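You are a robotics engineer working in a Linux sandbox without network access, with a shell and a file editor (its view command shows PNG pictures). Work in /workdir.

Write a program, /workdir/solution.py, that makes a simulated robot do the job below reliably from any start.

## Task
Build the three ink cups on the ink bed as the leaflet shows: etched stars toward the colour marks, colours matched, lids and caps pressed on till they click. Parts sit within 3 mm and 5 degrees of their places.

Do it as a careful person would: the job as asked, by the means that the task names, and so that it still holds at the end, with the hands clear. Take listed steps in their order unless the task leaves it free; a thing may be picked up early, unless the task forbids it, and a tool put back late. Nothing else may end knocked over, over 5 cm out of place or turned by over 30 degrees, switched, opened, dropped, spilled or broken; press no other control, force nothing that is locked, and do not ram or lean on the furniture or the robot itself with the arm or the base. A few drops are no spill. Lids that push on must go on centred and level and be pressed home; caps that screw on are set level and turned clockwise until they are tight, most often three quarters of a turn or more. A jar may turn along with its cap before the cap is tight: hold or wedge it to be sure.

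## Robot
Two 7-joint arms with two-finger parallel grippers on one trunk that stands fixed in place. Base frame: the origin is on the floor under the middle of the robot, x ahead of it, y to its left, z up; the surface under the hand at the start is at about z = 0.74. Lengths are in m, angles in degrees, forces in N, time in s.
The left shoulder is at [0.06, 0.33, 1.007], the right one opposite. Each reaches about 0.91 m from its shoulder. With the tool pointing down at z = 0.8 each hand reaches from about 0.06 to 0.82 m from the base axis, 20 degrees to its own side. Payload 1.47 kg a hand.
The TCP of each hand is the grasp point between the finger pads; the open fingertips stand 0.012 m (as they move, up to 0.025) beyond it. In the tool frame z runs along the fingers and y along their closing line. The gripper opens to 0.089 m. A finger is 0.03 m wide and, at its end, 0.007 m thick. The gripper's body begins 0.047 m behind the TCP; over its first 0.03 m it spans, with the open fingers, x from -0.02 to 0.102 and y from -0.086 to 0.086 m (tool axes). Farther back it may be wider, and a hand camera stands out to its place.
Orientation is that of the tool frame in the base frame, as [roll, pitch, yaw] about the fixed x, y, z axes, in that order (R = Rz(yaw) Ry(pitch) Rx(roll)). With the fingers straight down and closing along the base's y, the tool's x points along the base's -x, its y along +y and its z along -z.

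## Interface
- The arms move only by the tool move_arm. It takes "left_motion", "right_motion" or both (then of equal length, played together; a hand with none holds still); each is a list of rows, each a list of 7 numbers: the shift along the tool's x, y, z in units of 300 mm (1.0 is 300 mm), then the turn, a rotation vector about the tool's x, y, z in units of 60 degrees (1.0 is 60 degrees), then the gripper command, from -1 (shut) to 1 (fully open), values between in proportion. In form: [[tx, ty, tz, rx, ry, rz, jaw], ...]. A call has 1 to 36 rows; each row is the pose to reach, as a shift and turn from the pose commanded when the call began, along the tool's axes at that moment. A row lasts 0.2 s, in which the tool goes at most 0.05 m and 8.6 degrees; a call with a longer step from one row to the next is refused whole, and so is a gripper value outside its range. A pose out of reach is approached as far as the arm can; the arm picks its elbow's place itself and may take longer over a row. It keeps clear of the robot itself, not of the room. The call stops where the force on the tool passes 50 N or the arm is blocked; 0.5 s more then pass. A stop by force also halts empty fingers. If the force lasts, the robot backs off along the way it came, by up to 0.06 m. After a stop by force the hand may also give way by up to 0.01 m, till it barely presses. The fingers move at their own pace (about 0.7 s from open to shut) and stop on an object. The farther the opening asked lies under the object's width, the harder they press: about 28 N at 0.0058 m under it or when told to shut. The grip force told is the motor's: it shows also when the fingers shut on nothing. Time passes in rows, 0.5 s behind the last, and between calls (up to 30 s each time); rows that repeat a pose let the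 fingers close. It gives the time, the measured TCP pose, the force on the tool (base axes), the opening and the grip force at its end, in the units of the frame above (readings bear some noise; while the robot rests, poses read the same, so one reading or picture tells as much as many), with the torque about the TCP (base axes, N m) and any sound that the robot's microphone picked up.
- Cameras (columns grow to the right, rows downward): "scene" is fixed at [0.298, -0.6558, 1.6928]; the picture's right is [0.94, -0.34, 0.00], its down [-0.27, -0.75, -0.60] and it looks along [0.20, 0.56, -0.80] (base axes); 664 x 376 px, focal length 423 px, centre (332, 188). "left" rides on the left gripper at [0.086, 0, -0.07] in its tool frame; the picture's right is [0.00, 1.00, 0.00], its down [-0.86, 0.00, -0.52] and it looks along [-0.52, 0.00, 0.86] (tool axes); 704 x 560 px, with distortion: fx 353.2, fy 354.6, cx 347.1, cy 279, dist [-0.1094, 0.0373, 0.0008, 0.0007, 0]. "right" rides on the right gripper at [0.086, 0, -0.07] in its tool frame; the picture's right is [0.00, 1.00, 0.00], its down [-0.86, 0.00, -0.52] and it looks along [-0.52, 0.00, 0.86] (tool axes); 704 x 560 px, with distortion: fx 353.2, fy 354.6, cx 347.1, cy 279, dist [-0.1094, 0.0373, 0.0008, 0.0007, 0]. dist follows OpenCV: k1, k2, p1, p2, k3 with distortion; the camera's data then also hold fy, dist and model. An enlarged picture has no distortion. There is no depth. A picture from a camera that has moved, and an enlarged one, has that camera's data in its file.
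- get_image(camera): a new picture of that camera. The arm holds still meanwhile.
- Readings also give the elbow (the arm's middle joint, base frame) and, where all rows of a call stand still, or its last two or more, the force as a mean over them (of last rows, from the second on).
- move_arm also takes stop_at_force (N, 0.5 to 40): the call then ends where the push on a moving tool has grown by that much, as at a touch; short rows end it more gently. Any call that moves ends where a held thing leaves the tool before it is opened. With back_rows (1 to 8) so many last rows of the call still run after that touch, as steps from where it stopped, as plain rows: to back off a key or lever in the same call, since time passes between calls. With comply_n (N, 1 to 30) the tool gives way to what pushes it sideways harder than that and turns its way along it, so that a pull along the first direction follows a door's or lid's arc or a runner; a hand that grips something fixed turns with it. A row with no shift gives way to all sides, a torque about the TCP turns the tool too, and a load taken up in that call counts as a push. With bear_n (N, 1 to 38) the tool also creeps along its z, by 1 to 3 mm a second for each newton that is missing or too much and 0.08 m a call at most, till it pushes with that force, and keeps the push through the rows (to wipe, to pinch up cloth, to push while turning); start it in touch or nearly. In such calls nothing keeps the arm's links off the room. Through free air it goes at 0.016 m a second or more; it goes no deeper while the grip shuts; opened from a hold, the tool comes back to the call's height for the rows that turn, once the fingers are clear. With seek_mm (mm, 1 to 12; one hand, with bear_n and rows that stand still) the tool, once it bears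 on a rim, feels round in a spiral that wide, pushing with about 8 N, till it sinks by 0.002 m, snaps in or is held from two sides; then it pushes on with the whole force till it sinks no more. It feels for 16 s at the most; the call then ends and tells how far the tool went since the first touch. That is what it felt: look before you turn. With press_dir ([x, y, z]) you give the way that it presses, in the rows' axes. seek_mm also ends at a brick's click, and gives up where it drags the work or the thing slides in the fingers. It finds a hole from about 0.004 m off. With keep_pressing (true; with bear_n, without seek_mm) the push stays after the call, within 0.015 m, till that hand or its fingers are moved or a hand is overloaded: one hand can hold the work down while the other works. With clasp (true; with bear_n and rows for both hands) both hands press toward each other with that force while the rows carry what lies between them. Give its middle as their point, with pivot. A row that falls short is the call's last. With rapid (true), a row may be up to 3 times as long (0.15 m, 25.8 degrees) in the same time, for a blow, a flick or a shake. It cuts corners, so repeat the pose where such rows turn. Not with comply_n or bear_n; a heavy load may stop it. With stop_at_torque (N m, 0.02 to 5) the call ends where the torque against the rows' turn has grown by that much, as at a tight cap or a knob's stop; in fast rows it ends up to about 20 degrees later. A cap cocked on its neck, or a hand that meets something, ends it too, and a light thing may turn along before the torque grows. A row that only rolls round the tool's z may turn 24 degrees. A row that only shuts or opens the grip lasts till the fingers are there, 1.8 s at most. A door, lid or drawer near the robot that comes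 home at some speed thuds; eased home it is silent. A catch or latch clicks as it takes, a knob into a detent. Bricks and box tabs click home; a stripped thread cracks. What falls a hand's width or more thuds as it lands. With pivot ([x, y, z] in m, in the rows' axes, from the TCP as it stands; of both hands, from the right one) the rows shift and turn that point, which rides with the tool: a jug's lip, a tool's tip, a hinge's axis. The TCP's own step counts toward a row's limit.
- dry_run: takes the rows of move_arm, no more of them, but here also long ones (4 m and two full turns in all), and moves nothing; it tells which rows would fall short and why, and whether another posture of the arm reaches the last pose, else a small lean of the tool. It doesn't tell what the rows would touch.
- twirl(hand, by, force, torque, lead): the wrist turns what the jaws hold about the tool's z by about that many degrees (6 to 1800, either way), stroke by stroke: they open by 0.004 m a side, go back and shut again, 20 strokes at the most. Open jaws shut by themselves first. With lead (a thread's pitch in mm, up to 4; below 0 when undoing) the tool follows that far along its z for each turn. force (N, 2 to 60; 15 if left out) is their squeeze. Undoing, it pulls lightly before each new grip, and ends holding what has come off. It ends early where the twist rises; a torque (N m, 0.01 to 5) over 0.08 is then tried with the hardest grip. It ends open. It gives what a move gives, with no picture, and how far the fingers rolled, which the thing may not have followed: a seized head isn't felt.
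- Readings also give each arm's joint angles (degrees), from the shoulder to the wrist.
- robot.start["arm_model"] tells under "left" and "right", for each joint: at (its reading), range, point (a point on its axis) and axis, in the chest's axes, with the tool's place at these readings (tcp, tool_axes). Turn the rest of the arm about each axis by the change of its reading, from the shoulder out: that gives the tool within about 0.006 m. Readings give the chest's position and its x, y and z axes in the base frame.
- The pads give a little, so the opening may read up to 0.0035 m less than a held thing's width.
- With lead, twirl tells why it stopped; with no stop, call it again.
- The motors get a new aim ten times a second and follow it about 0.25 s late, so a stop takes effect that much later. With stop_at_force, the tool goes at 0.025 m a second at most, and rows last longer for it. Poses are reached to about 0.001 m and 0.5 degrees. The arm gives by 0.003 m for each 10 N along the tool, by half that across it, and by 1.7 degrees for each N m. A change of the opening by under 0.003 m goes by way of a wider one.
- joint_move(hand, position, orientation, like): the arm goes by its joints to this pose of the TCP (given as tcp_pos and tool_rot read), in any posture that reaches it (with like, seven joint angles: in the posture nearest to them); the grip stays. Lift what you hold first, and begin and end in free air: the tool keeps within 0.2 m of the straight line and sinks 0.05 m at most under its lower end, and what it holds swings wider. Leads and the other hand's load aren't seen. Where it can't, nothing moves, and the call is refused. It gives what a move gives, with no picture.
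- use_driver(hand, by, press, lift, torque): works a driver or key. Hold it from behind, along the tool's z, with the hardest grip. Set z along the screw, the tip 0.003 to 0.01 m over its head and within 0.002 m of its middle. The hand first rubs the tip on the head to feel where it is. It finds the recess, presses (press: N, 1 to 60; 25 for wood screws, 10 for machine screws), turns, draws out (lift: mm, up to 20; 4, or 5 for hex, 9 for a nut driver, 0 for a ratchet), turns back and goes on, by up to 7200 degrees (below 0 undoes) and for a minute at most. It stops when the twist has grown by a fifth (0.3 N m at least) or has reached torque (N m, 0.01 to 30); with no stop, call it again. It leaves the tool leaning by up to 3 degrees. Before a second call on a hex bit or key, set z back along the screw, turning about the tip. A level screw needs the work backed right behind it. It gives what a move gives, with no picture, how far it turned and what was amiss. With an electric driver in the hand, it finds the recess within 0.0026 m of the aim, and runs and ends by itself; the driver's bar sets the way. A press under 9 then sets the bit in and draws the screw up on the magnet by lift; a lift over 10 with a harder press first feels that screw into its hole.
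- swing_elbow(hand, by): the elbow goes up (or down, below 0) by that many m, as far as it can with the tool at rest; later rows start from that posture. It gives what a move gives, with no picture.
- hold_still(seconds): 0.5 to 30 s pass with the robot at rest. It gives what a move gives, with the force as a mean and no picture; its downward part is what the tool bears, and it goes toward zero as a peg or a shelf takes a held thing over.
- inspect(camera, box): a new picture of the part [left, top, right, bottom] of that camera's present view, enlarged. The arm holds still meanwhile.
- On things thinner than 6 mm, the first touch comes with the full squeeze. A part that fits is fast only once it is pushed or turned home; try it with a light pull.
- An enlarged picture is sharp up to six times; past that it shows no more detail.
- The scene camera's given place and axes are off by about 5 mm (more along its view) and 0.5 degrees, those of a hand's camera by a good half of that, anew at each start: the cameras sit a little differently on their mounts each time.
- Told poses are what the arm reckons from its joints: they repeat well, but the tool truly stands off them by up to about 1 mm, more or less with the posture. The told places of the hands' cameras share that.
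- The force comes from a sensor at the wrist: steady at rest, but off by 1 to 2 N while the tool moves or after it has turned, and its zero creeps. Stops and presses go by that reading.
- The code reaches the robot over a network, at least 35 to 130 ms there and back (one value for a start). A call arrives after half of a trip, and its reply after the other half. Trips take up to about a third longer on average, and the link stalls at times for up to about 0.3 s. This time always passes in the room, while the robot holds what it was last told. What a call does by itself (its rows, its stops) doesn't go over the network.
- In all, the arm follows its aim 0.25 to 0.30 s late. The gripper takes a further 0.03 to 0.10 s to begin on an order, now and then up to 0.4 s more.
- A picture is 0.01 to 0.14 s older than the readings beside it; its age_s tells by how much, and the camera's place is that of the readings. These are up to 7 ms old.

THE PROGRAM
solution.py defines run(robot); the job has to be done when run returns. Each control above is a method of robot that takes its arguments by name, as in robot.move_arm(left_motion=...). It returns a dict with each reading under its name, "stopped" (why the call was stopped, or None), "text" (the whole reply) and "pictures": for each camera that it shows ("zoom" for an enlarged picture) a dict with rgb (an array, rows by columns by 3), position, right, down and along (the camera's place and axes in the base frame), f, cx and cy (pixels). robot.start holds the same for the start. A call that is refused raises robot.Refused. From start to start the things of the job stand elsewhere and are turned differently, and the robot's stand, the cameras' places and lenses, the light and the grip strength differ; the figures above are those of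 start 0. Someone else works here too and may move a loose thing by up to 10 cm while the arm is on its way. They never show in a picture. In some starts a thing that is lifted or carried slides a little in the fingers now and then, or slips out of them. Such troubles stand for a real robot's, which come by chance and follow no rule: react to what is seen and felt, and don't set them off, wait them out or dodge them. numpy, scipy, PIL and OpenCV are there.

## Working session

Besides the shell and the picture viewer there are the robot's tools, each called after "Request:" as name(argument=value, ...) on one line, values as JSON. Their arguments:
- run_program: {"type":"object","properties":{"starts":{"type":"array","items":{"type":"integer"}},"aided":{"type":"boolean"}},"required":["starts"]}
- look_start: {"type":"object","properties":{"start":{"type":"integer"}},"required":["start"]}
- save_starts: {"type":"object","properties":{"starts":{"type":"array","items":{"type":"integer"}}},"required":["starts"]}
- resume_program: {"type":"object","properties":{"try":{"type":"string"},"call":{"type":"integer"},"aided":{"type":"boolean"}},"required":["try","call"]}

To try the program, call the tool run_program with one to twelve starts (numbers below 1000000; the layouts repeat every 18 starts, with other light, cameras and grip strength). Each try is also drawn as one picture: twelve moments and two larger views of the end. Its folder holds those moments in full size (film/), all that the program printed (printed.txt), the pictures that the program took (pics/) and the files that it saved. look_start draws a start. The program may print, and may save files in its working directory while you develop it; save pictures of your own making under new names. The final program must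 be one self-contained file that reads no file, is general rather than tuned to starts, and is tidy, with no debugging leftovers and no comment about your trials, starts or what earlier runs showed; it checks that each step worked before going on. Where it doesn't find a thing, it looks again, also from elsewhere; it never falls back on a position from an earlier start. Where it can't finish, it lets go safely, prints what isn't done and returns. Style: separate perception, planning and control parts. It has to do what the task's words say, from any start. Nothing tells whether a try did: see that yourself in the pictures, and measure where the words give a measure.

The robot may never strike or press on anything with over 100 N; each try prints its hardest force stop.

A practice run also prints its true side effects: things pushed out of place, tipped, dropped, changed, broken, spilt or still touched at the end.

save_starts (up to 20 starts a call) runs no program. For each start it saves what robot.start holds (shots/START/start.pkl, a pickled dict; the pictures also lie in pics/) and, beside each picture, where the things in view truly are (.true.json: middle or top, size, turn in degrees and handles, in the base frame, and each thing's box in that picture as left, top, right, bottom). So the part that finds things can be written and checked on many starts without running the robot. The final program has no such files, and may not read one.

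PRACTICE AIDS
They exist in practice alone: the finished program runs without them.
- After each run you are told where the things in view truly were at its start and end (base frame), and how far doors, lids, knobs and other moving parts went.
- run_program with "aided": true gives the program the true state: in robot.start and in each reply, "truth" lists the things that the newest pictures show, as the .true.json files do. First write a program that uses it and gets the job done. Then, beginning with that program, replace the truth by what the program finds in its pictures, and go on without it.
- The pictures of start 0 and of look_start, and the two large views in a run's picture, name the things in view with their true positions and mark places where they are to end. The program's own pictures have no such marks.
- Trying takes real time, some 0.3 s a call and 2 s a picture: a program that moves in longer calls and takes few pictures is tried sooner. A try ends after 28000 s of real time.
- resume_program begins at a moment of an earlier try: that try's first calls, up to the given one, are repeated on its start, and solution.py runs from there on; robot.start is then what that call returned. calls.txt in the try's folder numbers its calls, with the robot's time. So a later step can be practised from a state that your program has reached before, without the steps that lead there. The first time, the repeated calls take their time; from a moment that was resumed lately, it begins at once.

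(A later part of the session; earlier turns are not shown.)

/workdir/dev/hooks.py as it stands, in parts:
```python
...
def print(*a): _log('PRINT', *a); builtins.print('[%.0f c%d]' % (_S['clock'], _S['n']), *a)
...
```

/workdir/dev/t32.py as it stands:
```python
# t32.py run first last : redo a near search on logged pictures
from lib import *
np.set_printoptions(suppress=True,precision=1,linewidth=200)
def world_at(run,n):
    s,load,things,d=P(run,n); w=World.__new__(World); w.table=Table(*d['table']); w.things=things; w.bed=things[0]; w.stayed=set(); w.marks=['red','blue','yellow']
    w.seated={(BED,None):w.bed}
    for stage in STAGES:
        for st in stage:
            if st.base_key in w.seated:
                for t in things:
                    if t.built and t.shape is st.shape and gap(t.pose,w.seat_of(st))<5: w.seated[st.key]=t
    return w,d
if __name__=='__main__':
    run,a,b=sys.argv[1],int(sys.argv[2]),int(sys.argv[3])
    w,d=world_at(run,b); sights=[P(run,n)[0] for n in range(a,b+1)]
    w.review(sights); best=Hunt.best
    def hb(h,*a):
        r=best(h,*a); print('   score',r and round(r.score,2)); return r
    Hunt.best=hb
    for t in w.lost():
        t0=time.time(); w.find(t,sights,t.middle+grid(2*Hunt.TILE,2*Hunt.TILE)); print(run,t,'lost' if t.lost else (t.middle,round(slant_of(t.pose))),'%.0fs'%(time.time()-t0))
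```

Request:
run_program(starts=[122,123,124,125,126,127,128,129,130,131,132,133])

```text
start 122: the program ran to its end; ended at 804 s after 367 calls; force stops 0; side effects: none; picture: runs/039_start122/film.png
truly, at the start (base frame, m): etched plate middle [0.461, 0.446, 0.745], turned -109.0 degrees; etched plate middle [0.555, 0.269, 0.745], turned 4.0 degrees; etched plate middle [0.504, -0.015, 0.745], turned 157.0 degrees; cup frame middle [0.773, 0.004, 0.75], turned -96.0 degrees; doctor ring middle [0.455, 0.119, 0.746], turned -36.0 degrees; doctor ring middle [0.677, 0.339, 0.746], turned 77.0 degrees; doctor ring middle [0.747, 0.502, 0.746], turned 70.0 degrees; cup barrel middle [0.822, 0.376, 0.761], turned -74.0 degrees; cup barrel middle [0.772, 0.231, 0.761], turned 54.0 degrees; cup barrel middle [0.374, 0.289, 0.761], turned 15.0 degrees; magnet core middle [0.447, -0.428, 0.767], turned 133.0 degrees; magnet core middle [0.394, -0.207, 0.767], turned 38.0 degrees; magnet core middle [0.47, -0.13, 0.767], turned -142.0 degrees; cup lid middle [0.547, -0.287, 0.755], turned -38.0 degrees; cup lid middle [0.584, -0.433, 0.755], turned -116.0 degrees; cup lid middle [0.659, -0.258, 0.755], turned -32.0 degrees
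truly, at the end (base frame, m): etched plate middle [0.65, 0.088, 0.761], turned -91.0 degrees; etched plate middle [0.65, 0.0, 0.761], turned -90.0 degrees; etched plate middle [0.65, -0.088, 0.761], turned -90.0 degrees; cup frame middle [0.673, -0.001, 0.777], turned -90.0 degrees; doctor ring middle [0.669, -0.089, 0.772], turned -54.0 degrees; doctor ring middle [0.67, -0.001, 0.772], turned 82.0 degrees; doctor ring middle [0.67, 0.088, 0.772], turned 58.0 degrees; cup barrel middle [0.67, 0.088, 0.793], turned -98.0 degrees; cup barrel middle [0.67, -0.001, 0.793], turned 38.0 degrees; cup barrel middle [0.669, -0.089, 0.793], turned -120.0 degrees; magnet core middle [0.67, -0.002, 0.801], turned 53.0 degrees; magnet core middle [0.67, 0.088, 0.801], turned -111.0 degrees; cup lid middle [0.67, 0.088, 0.824], turned -4.0 degrees; cup lid middle [0.67, -0.001, 0.824], turned -74.0 degrees; cup lid middle [0.669, -0.089, 0.824], turned -15.0 degrees; filler cap middle [0.67, -0.001, 0.841], turned -106.0 degrees
Trying again: the fingers met something over the plate.
All three ink cups are built.

start 123: the program ran to its end; ended at 925 s after 416 calls; force stops 0; side effects: none; picture: runs/039_start123/film.png
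truly, at the start (base frame, m): etched plate middle [0.47, 0.139, 0.745], turned 170.0 degrees; etched plate middle [0.636, 0.085, 0.745], turned -26.0 degrees; etched plate middle [0.491, -0.053, 0.745], turned -9.0 degrees; cup frame middle [0.78, -0.106, 0.75], turned -99.0 degrees; doctor ring middle [0.535, -0.281, 0.746], turned -170.0 degrees; doctor ring middle [0.879, 0.188, 0.746], turned 167.0 degrees; doctor ring middle [0.771, 0.132, 0.746], turned -3.0 degrees; cup barrel middle [0.638, 0.304, 0.761], turned -90.0 degrees; cup barrel middle [0.736, 0.359, 0.761], turned -49.0 degrees; cup barrel middle [0.744, 0.221, 0.761], turned 24.0 degrees; magnet core middle [0.627, -0.542, 0.767], turned 40.0 degrees; magnet core middle [0.418, -0.317, 0.767], turned -57.0 degrees; magnet core middle [0.505, -0.387, 0.767], turned 1.0 degrees; cup lid middle [0.816, -0.42, 0.755], turned -50.0 degrees; cup lid middle [0.558, -0.727, 0.755], turned 117.0 degrees; cup lid middle [0.414, -0.443, 0.755], turned -168.0 degrees
truly, at the end (base frame, m): etched plate middle [0.65, -0.112, 0.761], turned -89.0 degrees; etched plate middle [0.65, -0.2, 0.761], turned -90.0 degrees; etched plate middle [0.651, -0.287, 0.761], turned -90.0 degrees; cup frame middle [0.673, -0.2, 0.777], turned -90.0 degrees; doctor ring middle [0.671, -0.288, 0.772], turned 172.0 degrees; doctor ring middle [0.67, -0.112, 0.772], turned -169.0 degrees; doctor ring middle [0.67, -0.201, 0.772], turned -50.0 degrees; cup barrel middle [0.67, -0.112, 0.793], turned -110.0 degrees; cup barrel middle [0.671, -0.201, 0.793], turned -102.0 degrees; cup barrel middle [0.67, -0.288, 0.793], turned -30.0 degrees; magnet core middle [0.671, -0.201, 0.801], turned -37.0 degrees; cup lid middle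 [0.67, -0.112, 0.824], turned -19.0 degrees; cup lid middle [0.671, -0.201, 0.824], turned 170.0 degrees; cup lid middle [0.67, -0.288, 0.824], turned -148.0 degrees
Trying again: the fingers did not shut on the plate.
All three ink cups are built.

start 124: the program ran to its end; ended at 826 s after 388 calls; force stops 0; side effects: none; picture: runs/039_start124/film.png
truly, at the start (base frame, m): etched plate middle [0.612, 0.277, 0.745], turned -88.0 degrees; etched plate middle [0.683, 0.158, 0.745], turned 92.0 degrees; etched plate middle [0.467, -0.092, 0.745], turned -19.0 degrees; cup frame middle [0.8, -0.115, 0.75], turned -93.0 degrees; doctor ring middle [0.753, 0.401, 0.746], turned 47.0 degrees; doctor ring middle [0.793, 0.232, 0.746], turned 90.0 degrees; doctor ring middle [0.585, 0.087, 0.746], turned 104.0 degrees; cup barrel middle [0.447, 0.078, 0.761], turned -18.0 degrees; cup barrel middle [0.606, 0.409, 0.761], turned 95.0 degrees; cup barrel middle [0.804, 0.116, 0.761], turned 68.0 degrees; magnet core middle [0.434, -0.551, 0.767], turned -159.0 degrees; magnet core middle [0.881, -0.407, 0.767], turned -60.0 degrees; magnet core middle [0.737, -0.378, 0.767], turned -165.0 degrees; cup lid middle [0.664, -0.573, 0.755], turned 138.0 degrees; cup lid middle [0.361, -0.228, 0.755], turned 9.0 degrees; cup lid middle [0.644, -0.345, 0.755], turned 130.0 degrees
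truly, at the end (base frame, m): etched plate middle [0.65, -0.1, 0.761], turned -90.0 degrees; etched plate middle [0.65, -0.012, 0.761], turned -90.0 degrees; etched plate middle [0.65, -0.188, 0.761], turned -90.0 degrees; cup frame middle [0.673, -0.1, 0.777], turned -90.0 degrees; doctor ring middle [0.67, -0.012, 0.772], turned 39.0 degrees; doctor ring middle [0.67, -0.099, 0.772], turned 79.0 degrees; doctor ring middle [0.669, -0.189, 0.772], turned 5.0 degrees; cup barrel middle [0.67, -0.011, 0.793], turned -25.0 degrees; cup barrel middle [0.67, -0.099, 0.793], turned 56.0 degrees; cup barrel middle [0.67, -0.188, 0.793], turned 55.0 degrees; cup lid middle [0.67, -0.011, 0.824], turned -168.0 degrees; cup lid middle [0.67, -0.099, 0.824], turned 6.0 degrees; cup lid middle [0.67, -0.188, 0.824], turned 137.0 degrees; filler cap middle [0.67, -0.099, 0.841], turned -48.0 degrees; filler cap middle [0.67, -0.011, 0.841], turned 8.0 degrees; filler cap middle [0.67, -0.188, 0.841], turned -54.0 degrees
Trying again: the plate slipped out of the fingers.
Trying again: the core slipped out of the fingers.
All three ink cups are built.

start 125: the program ran to its end; ended at 790 s after 360 calls; force stops 0; side effects: none; picture: runs/039_start125/film.png
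truly, at the start (base frame, m): etched plate middle [0.511, 0.368, 0.745], turned -4.0 degrees; etched plate middle [0.529, 0.55, 0.745], turned -75.0 degrees; etched plate middle [0.373, 0.074, 0.745], turned 1.0 degrees; cup frame middle [0.772, -0.019, 0.75], turned -83.0 degrees; doctor ring middle [0.713, 0.37, 0.746], turned 100.0 degrees; doctor ring middle [0.726, 0.181, 0.746], turned -90.0 degrees; doctor ring middle [0.727, 0.282, 0.746], turned -167.0 degrees; cup barrel middle [0.734, 0.476, 0.761], turned 25.0 degrees; cup barrel middle [0.874, 0.246, 0.761], turned -146.0 degrees; cup barrel middle [0.58, 0.206, 0.761], turned -80.0 degrees; magnet core middle [0.546, -0.228, 0.767], turned 36.0 degrees; magnet core middle [0.692, -0.379, 0.767], turned -167.0 degrees; magnet core middle [0.459, -0.109, 0.767], turned 30.0 degrees; cup lid middle [0.842, -0.441, 0.755], turned 50.0 degrees; cup lid middle [0.517, 0.018, 0.755], turned -126.0 degrees; cup lid middle [0.742, -0.292, 0.755], turned -37.0 degrees
truly, at the end (base frame, m): etched plate middle [0.65, 0.0, 0.761], turned -90.0 degrees; etched plate middle [0.65, 0.089, 0.761], turned -90.0 degrees; etched plate middle [0.65, -0.088, 0.761], turned -90.0 degrees; cup frame middle [0.672, 0.0, 0.777], turned -90.0 degrees; doctor ring middle [0.67, 0.088, 0.772], turned 79.0 degrees; doctor ring middle [0.669, -0.088, 0.772], turned -128.0 degrees; doctor ring middle [0.669, -0.001, 0.772], turned -163.0 degrees; cup barrel middle [0.67, 0.087, 0.793], turned -8.0 degrees; cup barrel middle [0.669, 0.0, 0.793], turned -163.0 degrees; cup barrel middle [0.669, -0.087, 0.793], turned -83.0 degrees; magnet core middle [0.669, 0.0, 0.801], turned 56.0 degrees; cup lid middle [0.67, 0.087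, 0.824], turned 93.0 degrees; cup lid middle [0.669, 0.0, 0.824], turned -126.0 degrees; cup lid middle [0.669, -0.087, 0.824], turned -22.0 degrees; filler cap middle [0.669, 0.0, 0.841], turned -122.0 degrees; filler cap middle [0.67, 0.087, 0.841], turned -42.0 degrees
All three ink cups are built.

start 126: the program ran to its end; ended at 776 s after 376 calls; force stops 0; side effects: none; picture: runs/039_start126/film.png
truly, at the start (base frame, m): etched plate middle [0.513, 0.463, 0.745], turned 113.0 degrees; etched plate middle [0.483, 0.337, 0.745], turned 61.0 degrees; etched plate middle [0.438, 0.101, 0.745], turned -124.0 degrees; cup frame middle [0.797, -0.165, 0.75], turned 90.0 degrees; doctor ring middle [0.83, 0.184, 0.746], turned -160.0 degrees; doctor ring middle [0.917, 0.402, 0.746], turned 39.0 degrees; doctor ring middle [0.774, 0.279, 0.746], turned 115.0 degrees; cup barrel middle [0.766, 0.071, 0.761], turned -151.0 degrees; cup barrel middle [0.559, 0.205, 0.761], turned 109.0 degrees; cup barrel middle [0.629, 0.289, 0.761], turned 113.0 degrees; magnet core middle [0.429, -0.125, 0.767], turned 79.0 degrees; magnet core middle [0.554, 0.059, 0.767], turned -145.0 degrees; magnet core middle [0.368, -0.271, 0.767], turned -131.0 degrees; cup lid middle [0.491, -0.248, 0.755], turned -110.0 degrees; cup lid middle [0.704, -0.474, 0.755], turned -33.0 degrees; cup lid middle [0.596, -0.386, 0.755], turned 125.0 degrees
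truly, at the end (base frame, m): etched plate middle [0.65, 0.089, 0.761], turned -90.0 degrees; etched plate middle [0.65, 0.0, 0.761], turned -90.0 degrees; etched plate middle [0.65, -0.087, 0.761], turned -90.0 degrees; cup frame middle [0.673, 0.001, 0.777], turned -90.0 degrees; doctor ring middle [0.67, 0.0, 0.772], turned -152.0 degrees; doctor ring middle [0.669, 0.089, 0.772], turned 61.0 degrees; doctor ring middle [0.67, -0.088, 0.772], turned 102.0 degrees; cup barrel middle [0.669, 0.088, 0.793], turned -151.0 degrees; cup barrel middle [0.67, 0.0, 0.793], turned 94.0 degrees; cup barrel middle [0.67, -0.088, 0.793], turned 85.0 degrees; magnet core middle [0.671, 0.0, 0.801], turned 101.0 degrees; cup lid middle [0.669, 0.088, 0.824], turned -87.0 degrees; cup lid middle [0.67, 0.0, 0.824], turned 0.0 degrees; cup lid middle [0.67, -0.088, 0.824], turned 154.0 degrees; filler cap middle [0.67, 0.0, 0.841], turned -104.0 degrees; filler cap middle [0.669, 0.088, 0.841], turned 39.0 degrees
Trying again: the ring does not look seated.
All three ink cups are built.

start 127: the program ran to its end; ended at 722 s after 363 calls; force stops 0; side effects: none; picture: runs/039_start127/film.png
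truly, at the start (base frame, m): etched plate middle [0.417, 0.17, 0.745], turned -126.0 degrees; etched plate middle [0.832, 0.488, 0.745], turned -20.0 degrees; etched plate middle [0.553, 0.031, 0.745], turned -75.0 degrees; cup frame middle [0.833, -0.076, 0.75], turned 72.0 degrees; doctor ring middle [0.688, 0.488, 0.746], turned -35.0 degrees; doctor ring middle [0.741, 0.231, 0.746], turned -78.0 degrees; doctor ring middle [0.539, 0.429, 0.746], turned 174.0 degrees; cup barrel middle [0.833, 0.285, 0.761], turned -124.0 degrees; cup barrel middle [0.744, 0.308, 0.761], turned 20.0 degrees; cup barrel middle [0.853, 0.175, 0.761], turned 9.0 degrees; magnet core middle [0.688, -0.414, 0.767], turned 80.0 degrees; magnet core middle [0.561, -0.065, 0.767], turned -28.0 degrees; magnet core middle [0.471, -0.179, 0.767], turned -64.0 degrees; cup lid middle [0.525, -0.265, 0.755], turned -165.0 degrees; cup lid middle [0.677, -0.288, 0.755], turned 141.0 degrees; cup lid middle [0.689, -0.507, 0.755], turned -105.0 degrees
truly, at the end (base frame, m): etched plate middle [0.7, 0.001, 0.761], turned -90.0 degrees; etched plate middle [0.7, 0.088, 0.761], turned -90.0 degrees; etched plate middle [0.7, -0.088, 0.761], turned -90.0 degrees; cup frame middle [0.723, 0.001, 0.777], turned -90.0 degrees; doctor ring middle [0.721, 0.089, 0.772], turned -49.0 degrees; doctor ring middle [0.721, -0.087, 0.772], turned -40.0 degrees; doctor ring middle [0.72, 0.001, 0.772], turned 151.0 degrees; cup barrel middle [0.72, 0.089, 0.793], turned -150.0 degrees; cup barrel middle [0.72, 0.001, 0.793], turned 5.0 degrees; cup barrel middle [0.721, -0.088, 0.793], turned -13.0 degrees; magnet core middle [0.721, 0.089, 0.801], turned -12.0 degrees; magnet core middle [0.72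, 0.0, 0.801], turned -52.0 degrees; cup lid middle [0.72, 0.089, 0.824], turned -147.0 degrees; cup lid middle [0.72, 0.001, 0.824], turned 169.0 degrees; cup lid middle [0.721, -0.088, 0.824], turned -71.0 degrees; filler cap middle [0.721, -0.088, 0.841], turned -60.0 degrees
All three ink cups are built.

start 128: the program ran to its end; ended at 1007 s after 465 calls; force stops 0; side effects: none; picture: runs/039_start128/film.png
truly, at the start (base frame, m): etched plate middle [0.424, 0.366, 0.745], turned -173.0 degrees; etched plate middle [0.643, 0.206, 0.745], turned -154.0 degrees; etched plate middle [0.519, 0.083, 0.745], turned -12.0 degrees; cup frame middle [0.801, -0.131, 0.75], turned -92.0 degrees; doctor ring middle [0.744, 0.158, 0.746], turned 28.0 degrees; doctor ring middle [0.89, 0.328, 0.746], turned 42.0 degrees; doctor ring middle [0.534, 0.377, 0.746], turned 101.0 degrees; cup barrel middle [0.872, 0.21, 0.761], turned 57.0 degrees; cup barrel middle [0.62, 0.431, 0.761], turned 122.0 degrees; cup barrel middle [0.703, 0.321, 0.761], turned -73.0 degrees; magnet core middle [0.563, -0.321, 0.767], turned 41.0 degrees; magnet core middle [0.557, -0.131, 0.767], turned -85.0 degrees; magnet core middle [0.651, -0.336, 0.767], turned 92.0 degrees; cup lid middle [0.656, -0.424, 0.755], turned 20.0 degrees; cup lid middle [0.465, -0.101, 0.755], turned 11.0 degrees; cup lid middle [0.511, -0.56, 0.755], turned -148.0 degrees
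truly, at the end (base frame, m): etched plate middle [0.65, -0.011, 0.761], turned -90.0 degrees; etched plate middle [0.651, -0.1, 0.761], turned -90.0 degrees; etched plate middle [0.65, -0.188, 0.761], turned -90.0 degrees; cup frame middle [0.673, -0.1, 0.777], turned -90.0 degrees; doctor ring middle [0.671, -0.1, 0.772], turned 33.0 degrees; doctor ring middle [0.669, -0.012, 0.772], turned 40.0 degrees; doctor ring middle [0.671, -0.189, 0.772], turned 101.0 degrees; cup barrel middle [0.669, -0.011, 0.793], turned 41.0 degrees; cup barrel middle [0.67, -0.1, 0.793], turned 78.0 degrees; cup barrel middle [0.67, -0.189, 0.793], turned -101.0 degrees; magnet core middle [0.669, -0.012, 0.801], turned -85.0 degrees; cup lid middle [0.669, -0.011, 0.824], turned 55.0 degrees; cup lid middle [0.67, -0.1, 0.824], turned 14.0 degrees; cup lid middle [0.67, -0.189, 0.824], turned -110.0 degrees; filler cap middle [0.669, -0.011, 0.841], turned -104.0 degrees; filler cap middle [0.67, -0.189, 0.841], turned -53.0 degrees
Trying again: the ring slipped out of the fingers.
All three ink cups are built.

start 129: the program ran to its end; ended at 729 s after 363 calls; force stops 0; side effects: none; picture: runs/039_start129/film.png
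truly, at the start (base frame, m): etched plate middle [0.577, 0.529, 0.745], turned 124.0 degrees; etched plate middle [0.481, 0.379, 0.745], turned 67.0 degrees; etched plate middle [0.407, 0.172, 0.745], turned -169.0 degrees; cup frame middle [0.798, 0.103, 0.75], turned -90.0 degrees; doctor ring middle [0.538, 0.197, 0.746], turned 20.0 degrees; doctor ring middle [0.633, 0.385, 0.746], turned 7.0 degrees; doctor ring middle [0.9, 0.456, 0.746], turned 166.0 degrees; cup barrel middle [0.726, 0.575, 0.761], turned 57.0 degrees; cup barrel middle [0.733, 0.378, 0.761], turned -117.0 degrees; cup barrel middle [0.813, 0.315, 0.761], turned -10.0 degrees; magnet core middle [0.632, -0.126, 0.767], turned 119.0 degrees; magnet core middle [0.709, -0.124, 0.767], turned -154.0 degrees; magnet core middle [0.737, -0.295, 0.767], turned 8.0 degrees; cup lid middle [0.526, -0.087, 0.755], turned 12.0 degrees; cup lid middle [0.791, -0.113, 0.755], turned 88.0 degrees; cup lid middle [0.521, -0.179, 0.755], turned -21.0 degrees
truly, at the end (base frame, m): etched plate middle [0.65, 0.189, 0.761], turned -90.0 degrees; etched plate middle [0.65, 0.101, 0.761], turned -90.0 degrees; etched plate middle [0.65, 0.012, 0.761], turned -90.0 degrees; cup frame middle [0.672, 0.1, 0.777], turned -90.0 degrees; doctor ring middle [0.668, 0.012, 0.772], turned 12.0 degrees; doctor ring middle [0.67, 0.1, 0.772], turned 9.0 degrees; doctor ring middle [0.67, 0.188, 0.772], turned 131.0 degrees; cup barrel middle [0.67, 0.188, 0.793], turned 16.0 degrees; cup barrel middle [0.67, 0.1, 0.793], turned -137.0 degrees; cup barrel middle [0.669, 0.012, 0.793], turned -35.0 degrees; magnet core middle [0.67, 0.1, 0.801], turned -136.0 degrees; cup lid middle [0.67, 0.188, 0.824], turned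 17.0 degrees; cup lid middle [0.67, 0.1, 0.824], turned 103.0 degrees; cup lid middle [0.669, 0.012, 0.824], turned -5.0 degrees; filler cap middle [0.669, 0.012, 0.841], turned 12.0 degrees; filler cap middle [0.67, 0.188, 0.841], turned -167.0 degrees
All three ink cups are built.

start 130: the program ran to its end; ended at 676 s after 342 calls; force stops 0; side effects: none; picture: runs/039_start130/film.png
truly, at the start (base frame, m): etched plate middle [0.604, 0.379, 0.745], turned -84.0 degrees; etched plate middle [0.369, 0.308, 0.745], turned -79.0 degrees; etched plate middle [0.386, 0.15, 0.745], turned -66.0 degrees; cup frame middle [0.785, -0.166, 0.75], turned -86.0 degrees; doctor ring middle [0.594, 0.124, 0.746], turned 6.0 degrees; doctor ring middle [0.608, 0.261, 0.746], turned -150.0 degrees; doctor ring middle [0.842, 0.286, 0.746], turned -180.0 degrees; cup barrel middle [0.522, -0.053, 0.761], turned 174.0 degrees; cup barrel middle [0.829, 0.424, 0.761], turned 156.0 degrees; cup barrel middle [0.861, 0.155, 0.761], turned -149.0 degrees; magnet core middle [0.559, -0.227, 0.767], turned -8.0 degrees; magnet core middle [0.456, -0.342, 0.767], turned -10.0 degrees; magnet core middle [0.429, -0.557, 0.767], turned -112.0 degrees; cup lid middle [0.551, -0.393, 0.755], turned -86.0 degrees; cup lid middle [0.478, -0.138, 0.755], turned -91.0 degrees; cup lid middle [0.727, -0.471, 0.755], turned 166.0 degrees
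truly, at the end (base frame, m): etched plate middle [0.65, -0.1, 0.761], turned -90.0 degrees; etched plate middle [0.65, -0.012, 0.761], turned -90.0 degrees; etched plate middle [0.65, -0.187, 0.761], turned -90.0 degrees; cup frame middle [0.673, -0.1, 0.777], turned -90.0 degrees; doctor ring middle [0.669, -0.187, 0.772], turned -18.0 degrees; doctor ring middle [0.67, -0.1, 0.772], turned -158.0 degrees; doctor ring middle [0.67, -0.011, 0.772], turned -171.0 degrees; cup barrel middle [0.67, -0.012, 0.793], turned -179.0 degrees; cup barrel middle [0.67, -0.1, 0.793], turned 114.0 degrees; cup barrel middle [0.669, -0.187, 0.793], turned -173.0 degrees; magnet core middle [0.67, -0.012, 0.801], turned 8.0 degrees; cup lid middle [0.67, -0.012, 0.824], turned -44.0 degrees; cup lid middle [0.67, -0.1, 0.824], turned -92.0 degrees; cup lid middle [0.669, -0.187, 0.824], turned -170.0 degrees
All three ink cups are built.

start 131: the program ran to its end; ended at 894 s after 419 calls; force stops 0; side effects: none; picture: runs/039_start131/film.png
truly, at the start (base frame, m): etched plate middle [0.583, 0.344, 0.745], turned -171.0 degrees; etched plate middle [0.577, 0.165, 0.745], turned 114.0 degrees; etched plate middle [0.367, 0.159, 0.745], turned -168.0 degrees; cup frame middle [0.798, -0.1, 0.75], turned -90.0 degrees; doctor ring middle [0.662, 0.295, 0.746], turned -96.0 degrees; doctor ring middle [0.755, 0.353, 0.746], turned 14.0 degrees; doctor ring middle [0.767, 0.173, 0.746], turned 32.0 degrees; cup barrel middle [0.388, 0.292, 0.761], turned 26.0 degrees; cup barrel middle [0.743, 0.272, 0.761], turned 151.0 degrees; cup barrel middle [0.535, 0.011, 0.761], turned -13.0 degrees; magnet core middle [0.605, -0.459, 0.767],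 turned 80.0 degrees; magnet core middle [0.704, -0.552, 0.767], turned -89.0 degrees; magnet core middle [0.472, -0.18, 0.767], turned 87.0 degrees; cup lid middle [0.796, -0.349, 0.755], turned -150.0 degrees; cup lid middle [0.525, -0.107, 0.755], turned -16.0 degrees; cup lid middle [0.44, -0.396, 0.755], turned 73.0 degrees
truly, at the end (base frame, m): etched plate middle [0.65, -0.1, 0.761], turned -91.0 degrees; etched plate middle [0.65, -0.188, 0.761], turned -90.0 degrees; etched plate middle [0.65, -0.012, 0.761], turned -90.0 degrees; cup frame middle [0.673, -0.1, 0.777], turned -90.0 degrees; doctor ring middle [0.67, -0.188, 0.772], turned 176.0 degrees; doctor ring middle [0.669, -0.012, 0.772], turned -20.0 degrees; doctor ring middle [0.669, -0.1, 0.772], turned 33.0 degrees; cup barrel middle [0.669, -0.012, 0.793], turned 8.0 degrees; cup barrel middle [0.67, -0.099, 0.793], turned 122.0 degrees; cup barrel middle [0.67, -0.187, 0.793], turned -31.0 degrees; magnet core middle [0.669, -0.012, 0.801], turned 97.0 degrees; cup lid middle [0.669, -0.012, 0.824], turned -126.0 degrees; cup lid middle [0.67, -0.099, 0.824], turned -12.0 degrees; cup lid middle [0.67, -0.187, 0.824], turned 94.0 degrees; filler cap middle [0.67, -0.099, 0.841], turned 167.0 degrees; filler cap middle [0.669, -0.012, 0.841], turned -88.0 degrees
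Trying again: the plate slipped out of the fingers.
Trying again: the fingers did not shut on the ring.
Trying again: the ring slipped out of the fingers.
All three ink cups are built.

start 132: the program ran to its end; ended at 773 s after 366 calls; force stops 0; side effects: none; picture: runs/039_start132/film.png
truly, at the start (base frame, m): etched plate middle [0.39, 0.419, 0.745], turned -6.0 degrees; etched plate middle [0.579, 0.305, 0.745], turned 85.0 degrees; etched plate middle [0.461, 0.15, 0.745], turned -153.0 degrees; cup frame middle [0.771, 0.019, 0.75], turned -91.0 degrees; doctor ring middle [0.428, 0.308, 0.746], turned -175.0 degrees; doctor ring middle [0.678, 0.345, 0.746], turned 94.0 degrees; doctor ring middle [0.745, 0.484, 0.746], turned 51.0 degrees; cup barrel middle [0.838, 0.405, 0.761], turned -161.0 degrees; cup barrel middle [0.714, 0.232, 0.761], turned -127.0 degrees; cup barrel middle [0.752, 0.343, 0.761], turned 17.0 degrees; magnet core middle [0.452, 0.007, 0.767], turned 45.0 degrees; magnet core middle [0.516, -0.186, 0.767], turned 1.0 degrees; magnet core middle [0.736, -0.254, 0.767], turned -170.0 degrees; cup lid middle [0.602, -0.49, 0.755], turned 164.0 degrees; cup lid middle [0.84, -0.287, 0.755], turned -86.0 degrees; cup lid middle [0.642, -0.373, 0.755], turned 74.0 degrees
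truly, at the end (base frame, m): etched plate middle [0.65, 0.001, 0.761], turned -90.0 degrees; etched plate middle [0.65, 0.088, 0.761], turned -90.0 degrees; etched plate middle [0.65, -0.088, 0.761], turned -90.0 degrees; cup frame middle [0.673, 0.0, 0.777], turned -90.0 degrees; doctor ring middle [0.67, 0.0, 0.772], turned -169.0 degrees; doctor ring middle [0.67, -0.088, 0.772], turned 79.0 degrees; doctor ring middle [0.67, 0.089, 0.772], turned 38.0 degrees; cup barrel middle [0.67, 0.089, 0.793], turned 173.0 degrees; cup barrel middle [0.67, 0.0, 0.793], turned -151.0 degrees; cup barrel middle [0.669, -0.087, 0.793], turned -9.0 degrees; cup lid middle [0.67, 0.089, 0.824], turned -138.0 degrees; cup lid middle [0.67, 0.0, 0.824], turned -64.0 degrees; cup lid middle [0.669, -0.087, 0.824], turned 106.0 degrees; filler cap middle [0.67, 0.089, 0.841], turned 140.0 degrees; filler cap middle [0.67, 0.0, 0.841], turned -119.0 degrees; filler cap middle [0.669, -0.087, 0.841], turned -128.0 degrees
Trying again: the fingers did not shut on the plate.
All three ink cups are built.

start 133: the program ran to its end; ended at 875 s after 394 calls; force stops 0; side effects: none; picture: runs/039_start133/film.png
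truly, at the start (base frame, m): etched plate middle [0.426, 0.309, 0.745], turned 28.0 degrees; etched plate middle [0.562, 0.294, 0.745], turned 107.0 degrees; etched plate middle [0.685, 0.527, 0.745], turned -15.0 degrees; cup frame middle [0.798, 0.0, 0.75], turned -90.0 degrees; doctor ring middle [0.448, 0.094, 0.746], turned -118.0 degrees; doctor ring middle [0.63, 0.392, 0.746], turned -95.0 degrees; doctor ring middle [0.517, 0.462, 0.746], turned 19.0 degrees; cup barrel middle [0.814, 0.201, 0.761], turned 15.0 degrees; cup barrel middle [0.749, 0.336, 0.761], turned -111.0 degrees; cup barrel middle [0.928, 0.345, 0.761], turned 4.0 degrees; magnet core middle [0.65, -0.473, 0.767], turned -46.0 degrees; magnet core middle [0.702, -0.358, 0.767], turned -48.0 degrees; magnet core middle [0.7, -0.233, 0.767], turned 16.0 degrees; cup lid middle [0.364, -0.383, 0.755], turned -5.0 degrees; cup lid middle [0.439, -0.198, 0.755], turned 158.0 degrees; cup lid middle [0.904, -0.413, 0.755], turned 79.0 degrees
truly, at the end (base frame, m): etched plate middle [0.65, 0.001, 0.761], turned -90.0 degrees; etched plate middle [0.65, 0.089, 0.761], turned -90.0 degrees; etched plate middle [0.65, -0.088, 0.761], turned -90.0 degrees; cup frame middle [0.673, 0.001, 0.777], turned -90.0 degrees; doctor ring middle [0.669, -0.088, 0.772], turned -142.0 degrees; doctor ring middle [0.669, 0.0, 0.772], turned -102.0 degrees; doctor ring middle [0.671, 0.089, 0.772], turned 7.0 degrees; cup barrel middle [0.67, 0.089, 0.793], turned 7.0 degrees; cup barrel middle [0.67, 0.0, 0.793], turned -147.0 degrees; cup barrel middle [0.669, -0.088, 0.793], turned -37.0 degrees; cup lid middle [0.67, 0.089, 0.824], turned 173.0 degrees; cup lid middle [0.67, 0.0, 0.824], turned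 -178.0 degrees; cup lid middle [0.669, -0.088, 0.824], turned 110.0 degrees; filler cap middle [0.67, 0.089, 0.841], turned -163.0 degrees; filler cap middle [0.669, -0.088, 0.841], turned 58.0 degrees; filler cap middle [0.67, 0.0, 0.841], turned -21.0 degrees
Trying again: the fingers did not shut on the ring.
All three ink cups are built.
```

```bash
cd /workdir/runs; ls 039_start122 039_start122/film; ls 039_start122/pics | wc -l; ls 039_start122/pics | tail -5; python3 -c "
import cv2,glob
for f in sorted(glob.glob('039_start122/film/*.png'))+['039_start122/film.png']: print(f,cv2.imread(f).shape)"; cat 039_start122/printed.txt; ls 039_start122/*.json 039_start122/*.txt 2>/dev/null
```

```text
039_start122:
calls.txt
film
film.png
pics
printed.txt
solution.py

039_start122/film:
00_0s.png
01_23s.png
02_50s.png
03_98s.png
04_135s.png
05_188s.png
06_248s.png
07_313s.png
08_393s.png
09_552s.png
10_682s.png
11_804s.png
178
407_right.png
409_right.json
409_right.png
412_right.json
412_right.png
039_start122/film/00_0s.png (400, 640, 3)
039_start122/film/01_23s.png (400, 640, 3)
039_start122/film/02_50s.png (400, 640, 3)
039_start122/film/03_98s.png (400, 640, 3)
039_start122/film/04_135s.png (400, 640, 3)
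039_start122/film/05_188s.png (400, 640, 3)
039_start122/film/06_248s.png (400, 640, 3)
039_start122/film/07_313s.png (400, 640, 3)
039_start122/film/08_393s.png (400, 640, 3)
039_start122/film/09_552s.png (400, 640, 3)
039_start122/film/10_682s.png (400, 640, 3)
039_start122/film/11_804s.png (400, 640, 3)
039_start122/film.png (1000, 1280, 3)
Trying again: the fingers met something over the plate.
All three ink cups are built.
039_start122/calls.txt
039_start122/printed.txt
```

View /workdir/runs/039_start123/film.png

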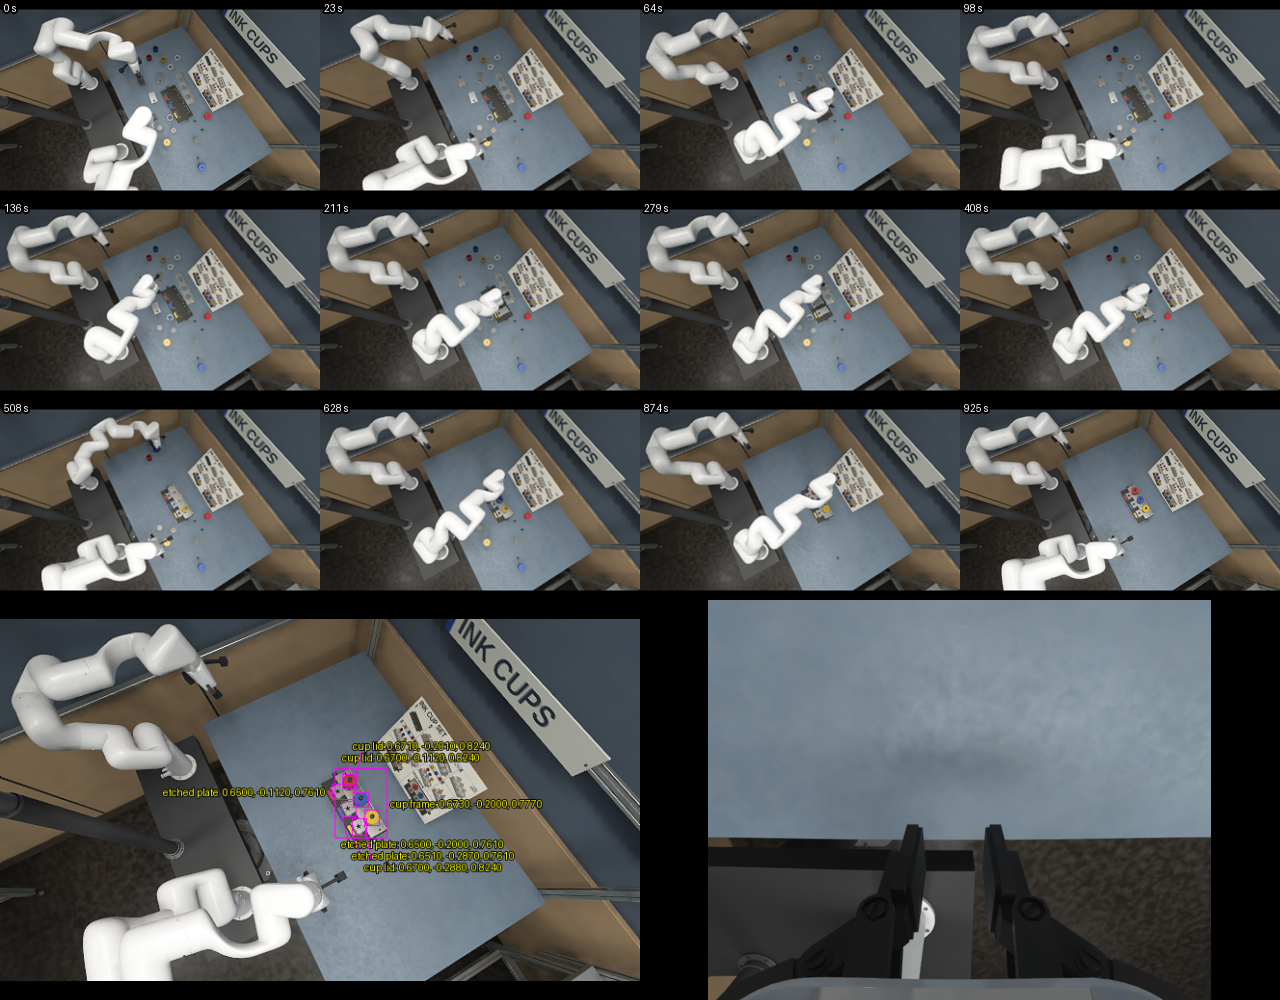

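```bash
cd /workdir/runs; cat > ../dev/ends.py <<'E'
import cv2,glob,sys,numpy as np
runs=sorted(glob.glob('/workdir/runs/%s_*'%sys.argv[1])); A=[];B=[]
for r in runs:
    e=cv2.imread(sorted(glob.glob(r+'/film/*.png'))[-1])[20:380,160:600].copy(); cv2.putText(e,r[-8:],(5,20),0,0.7,(0,255,255),2); A.append(e)
    p=cv2.imread(sorted(glob.glob(r+'/pics/*t.png'))[-1])[60:520,70:640]; p=cv2.resize(p,(500,404),interpolation=cv2.INTER_AREA); cv2.putText(p,r[-8:],(5,20),0,0.7,(0,255,255),2); B.append(p)
def m(L,n): 
    L=L+[0*L[0]]*(-len(L)%n); return np.vstack([np.hstack(L[i:i+n]) for i in range(0,len(L),n)])
cv2.imwrite('/tmp/a.png',m(A,4)); cv2.imwrite('/tmp/b.png',m(B,4))
E
python3 ../dev/ends.py 039
```

```text
(no output)
```

View /tmp/a.png

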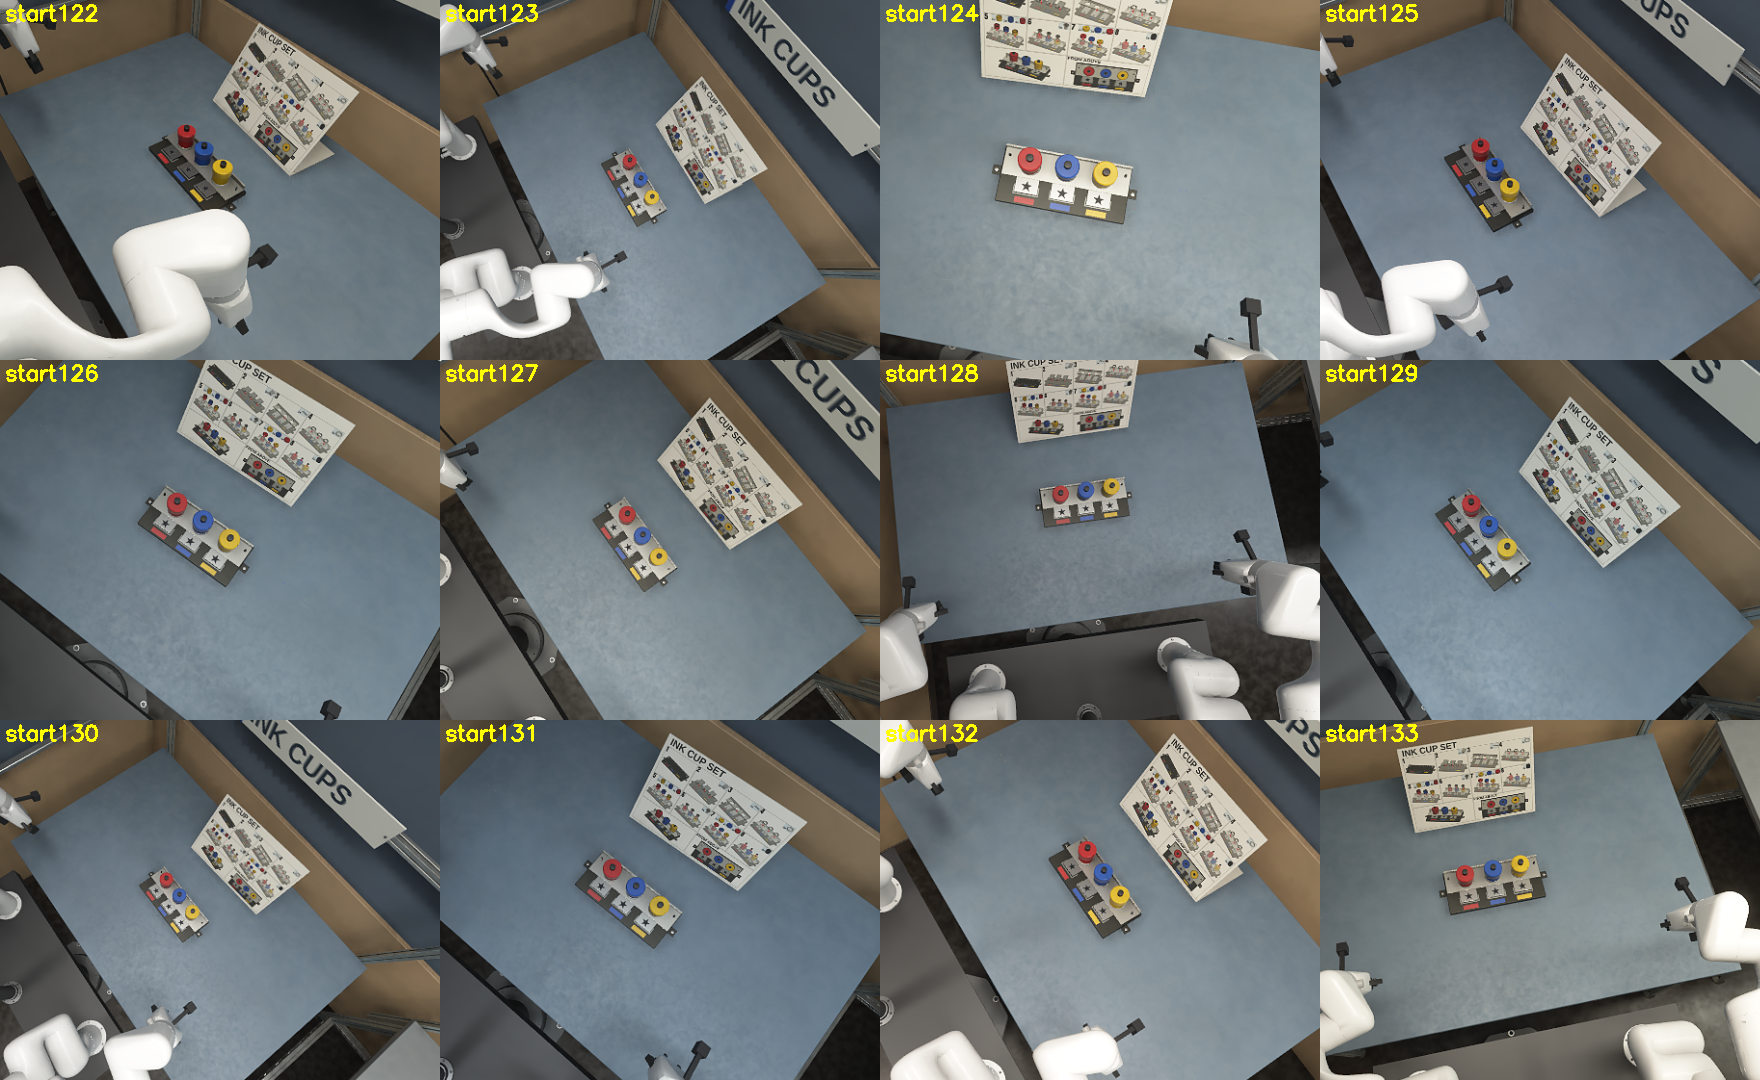

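View /tmp/b.png

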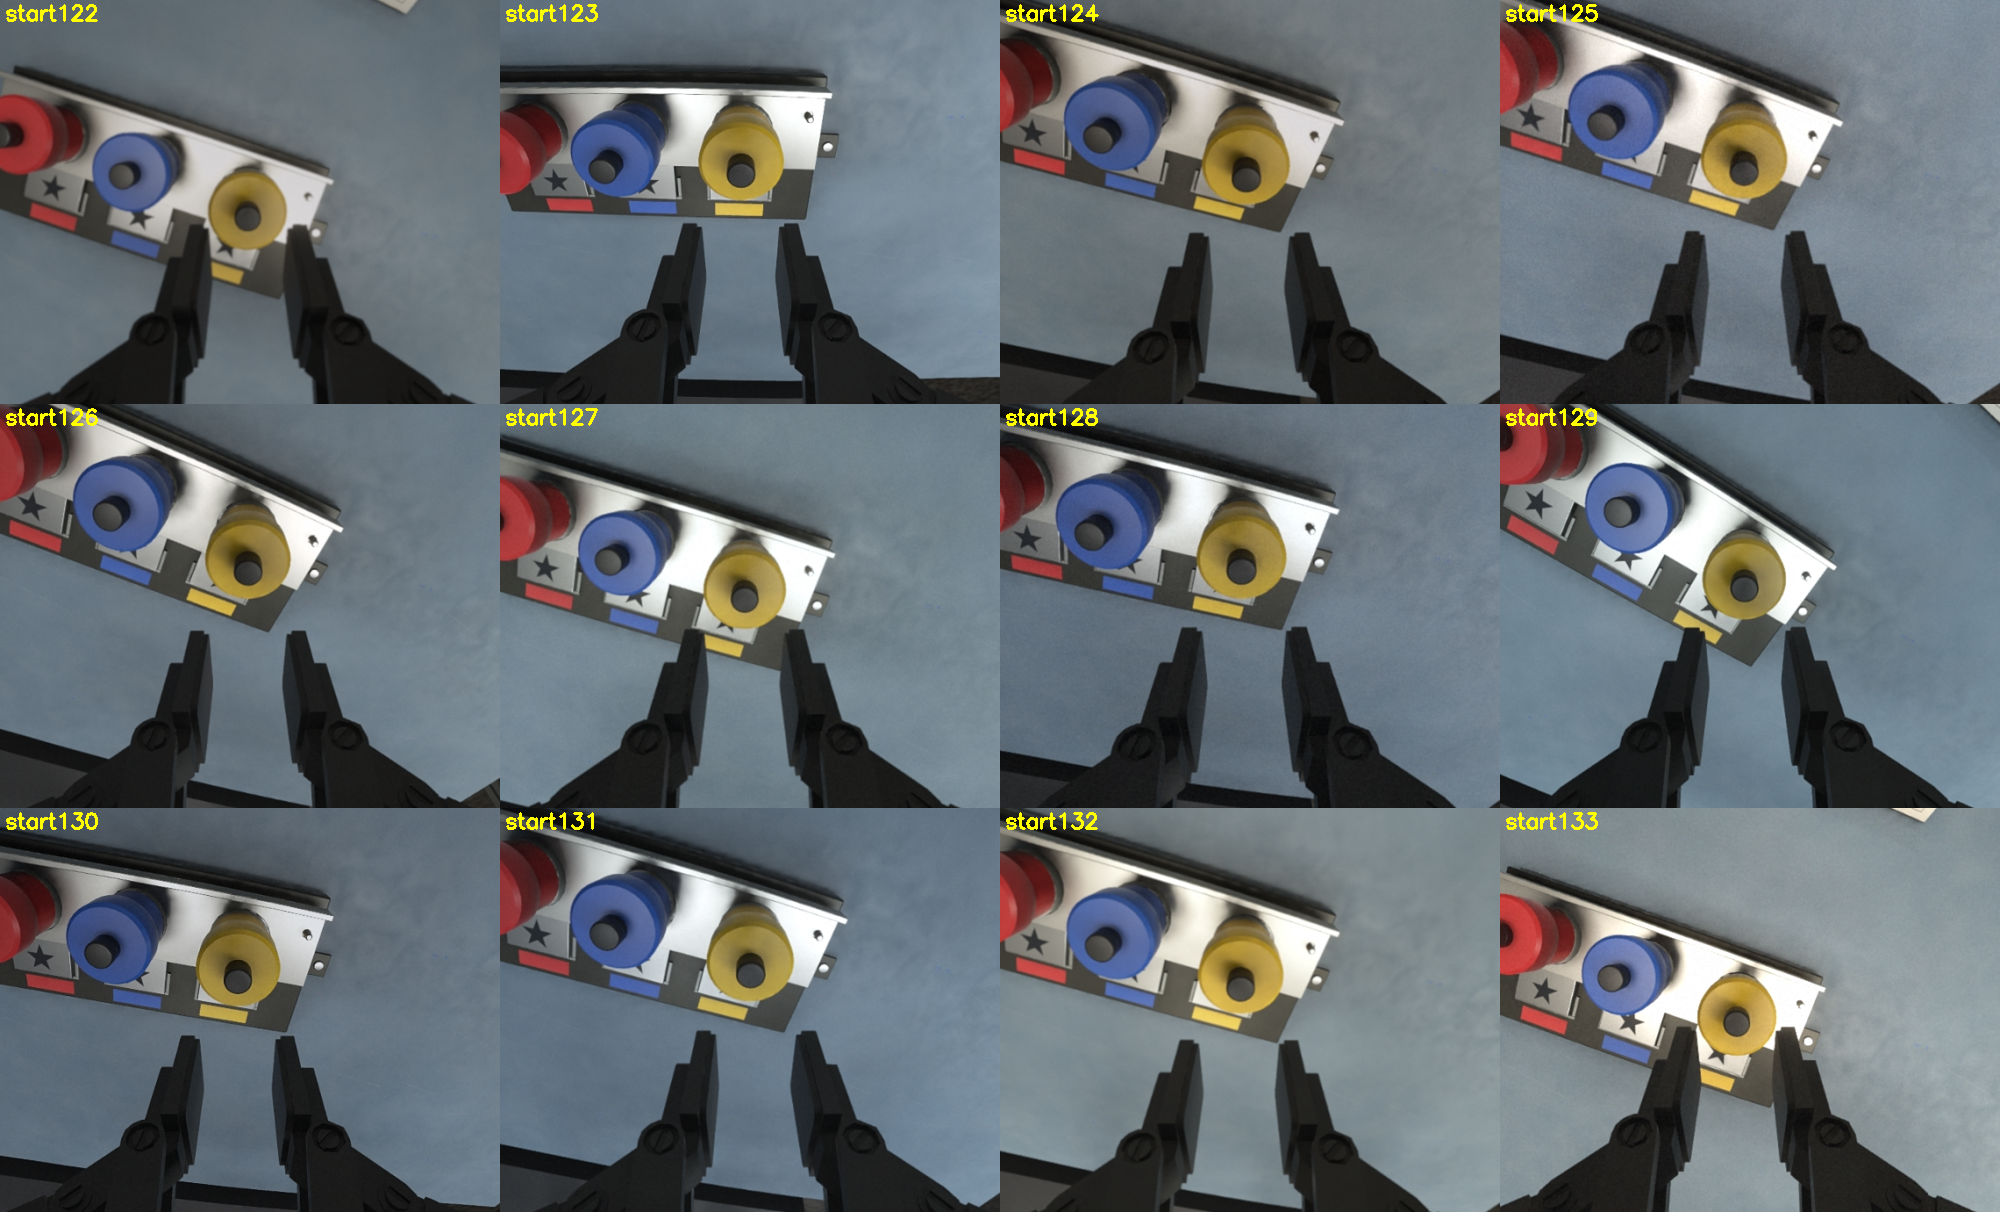

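```bash
cd /workdir/dev; cat t41.py | head -30; sed -n 1,12p ../runs/039_start132/calls.txt; ls ../runs/039_start132/pics | grep png | head -60 | tr '\n' ' '; cat ../runs/039_start132/pics/$(ls ../runs/039_start132/pics | grep json | sed -n 30p) | head -c 700
```

```text
from t32 import *
import json
def raw(run,name,eye,width):
    d=json.load(open(f'/workdir/runs/{run}/pics/{name}.json')); d['rgb']=cv2.imread(f'/workdir/runs/{run}/pics/{name}.png')[...,::-1]
    return Sight(d,eye,width)
if __name__=='__main__':
    L=open('/workdir/runs/033_start102/log.txt').read().split('\n'); i=next(i for i,l in enumerate(L) if 'SITS plate' in l)
    n=int(next(x for x in L[i::-1] if 'picture' in x).split()[-1]); w,d=world_at('033_start102',n); s0=P('033_start102',n)[0]
    print(sorted(glob.glob('/workdir/runs/032_start102/pics/0[5-9]*png')))
    s=raw('032_start102',sys.argv[1],s0.eye,68); t=w.things[-1]; st=STAGES[0][2]
    seat=w.seat_shown(st,s,t); seen=w.sighting(t,[s],9.0,3.0); print(twist_of(inverse(t.pose)@seen.pose),seen.score); settle(seen,[s],w.others(t))
    print(twist_of(inverse(t.pose)@seen.pose),twist_of(inverse(seat)@seen.pose),seen.score)
    mont([draw(s,[seen,w.bed],2,w.things[:1]),draw(s0,[t],2,[])],2,900,'/tmp/m.png')
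1 5.4 s move_arm
2 10.8 s move_arm
3 12.2 s joint_move
4 12.3 s get_image
5 15.2 s joint_move
6 15.2 s get_image
7 16.6 s joint_move
8 16.7 s get_image
9 18.3 s joint_move
10 18.3 s get_image
11 20.4 s joint_move
12 20.5 s get_image
000_left.png 000_right.png 000_scene.png 006_left.png 008_left.png 011_left.png 013_left.png 015_left.png 018_left.png 021_right.png 024_right.png 026_right.png 028_right.png 031_right.png 033_right.png 037_left.png 039_left.png 042_left.png 046_right.png 048_right.png 050_right.png 069_right.png 076_right.png 086_right.png 091_left.png 097_left.png 106_left.png 108_left.png 116_left.png 118_left.png 121_left.png 123_left.png 129_left.png 137_left.png 140_left.png 145_left.png 152_left.png 154_left.png 160_left.png 167_left.png 169_left.png 175_left.png 181_left.png 183_left.png 189_left.png 198_left.png 200_left.png 206_left.png 213_left.png 215_left.png 220_left.png 227_left.png 229_left.png 235_left.png 243_left.png 246_left.png 251_left.png 257_left.png 262_right.png 267_right.png {"position": [0.601, 0.3934, 0.9764], "right": [0.9753, -0.2208, -0.0015], "down": [-0.2057, -0.9114, 0.3563], "along": [-0.0801, -0.3471, -0.9344], "f": 353.2, "cx": 347.1, "cy": 279.0, "fy": 354.6, "dist": [-0.1094, 0.0373, 0.0008, 0.0007, 0], "model": "radial", "age_s": 0.109}
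```

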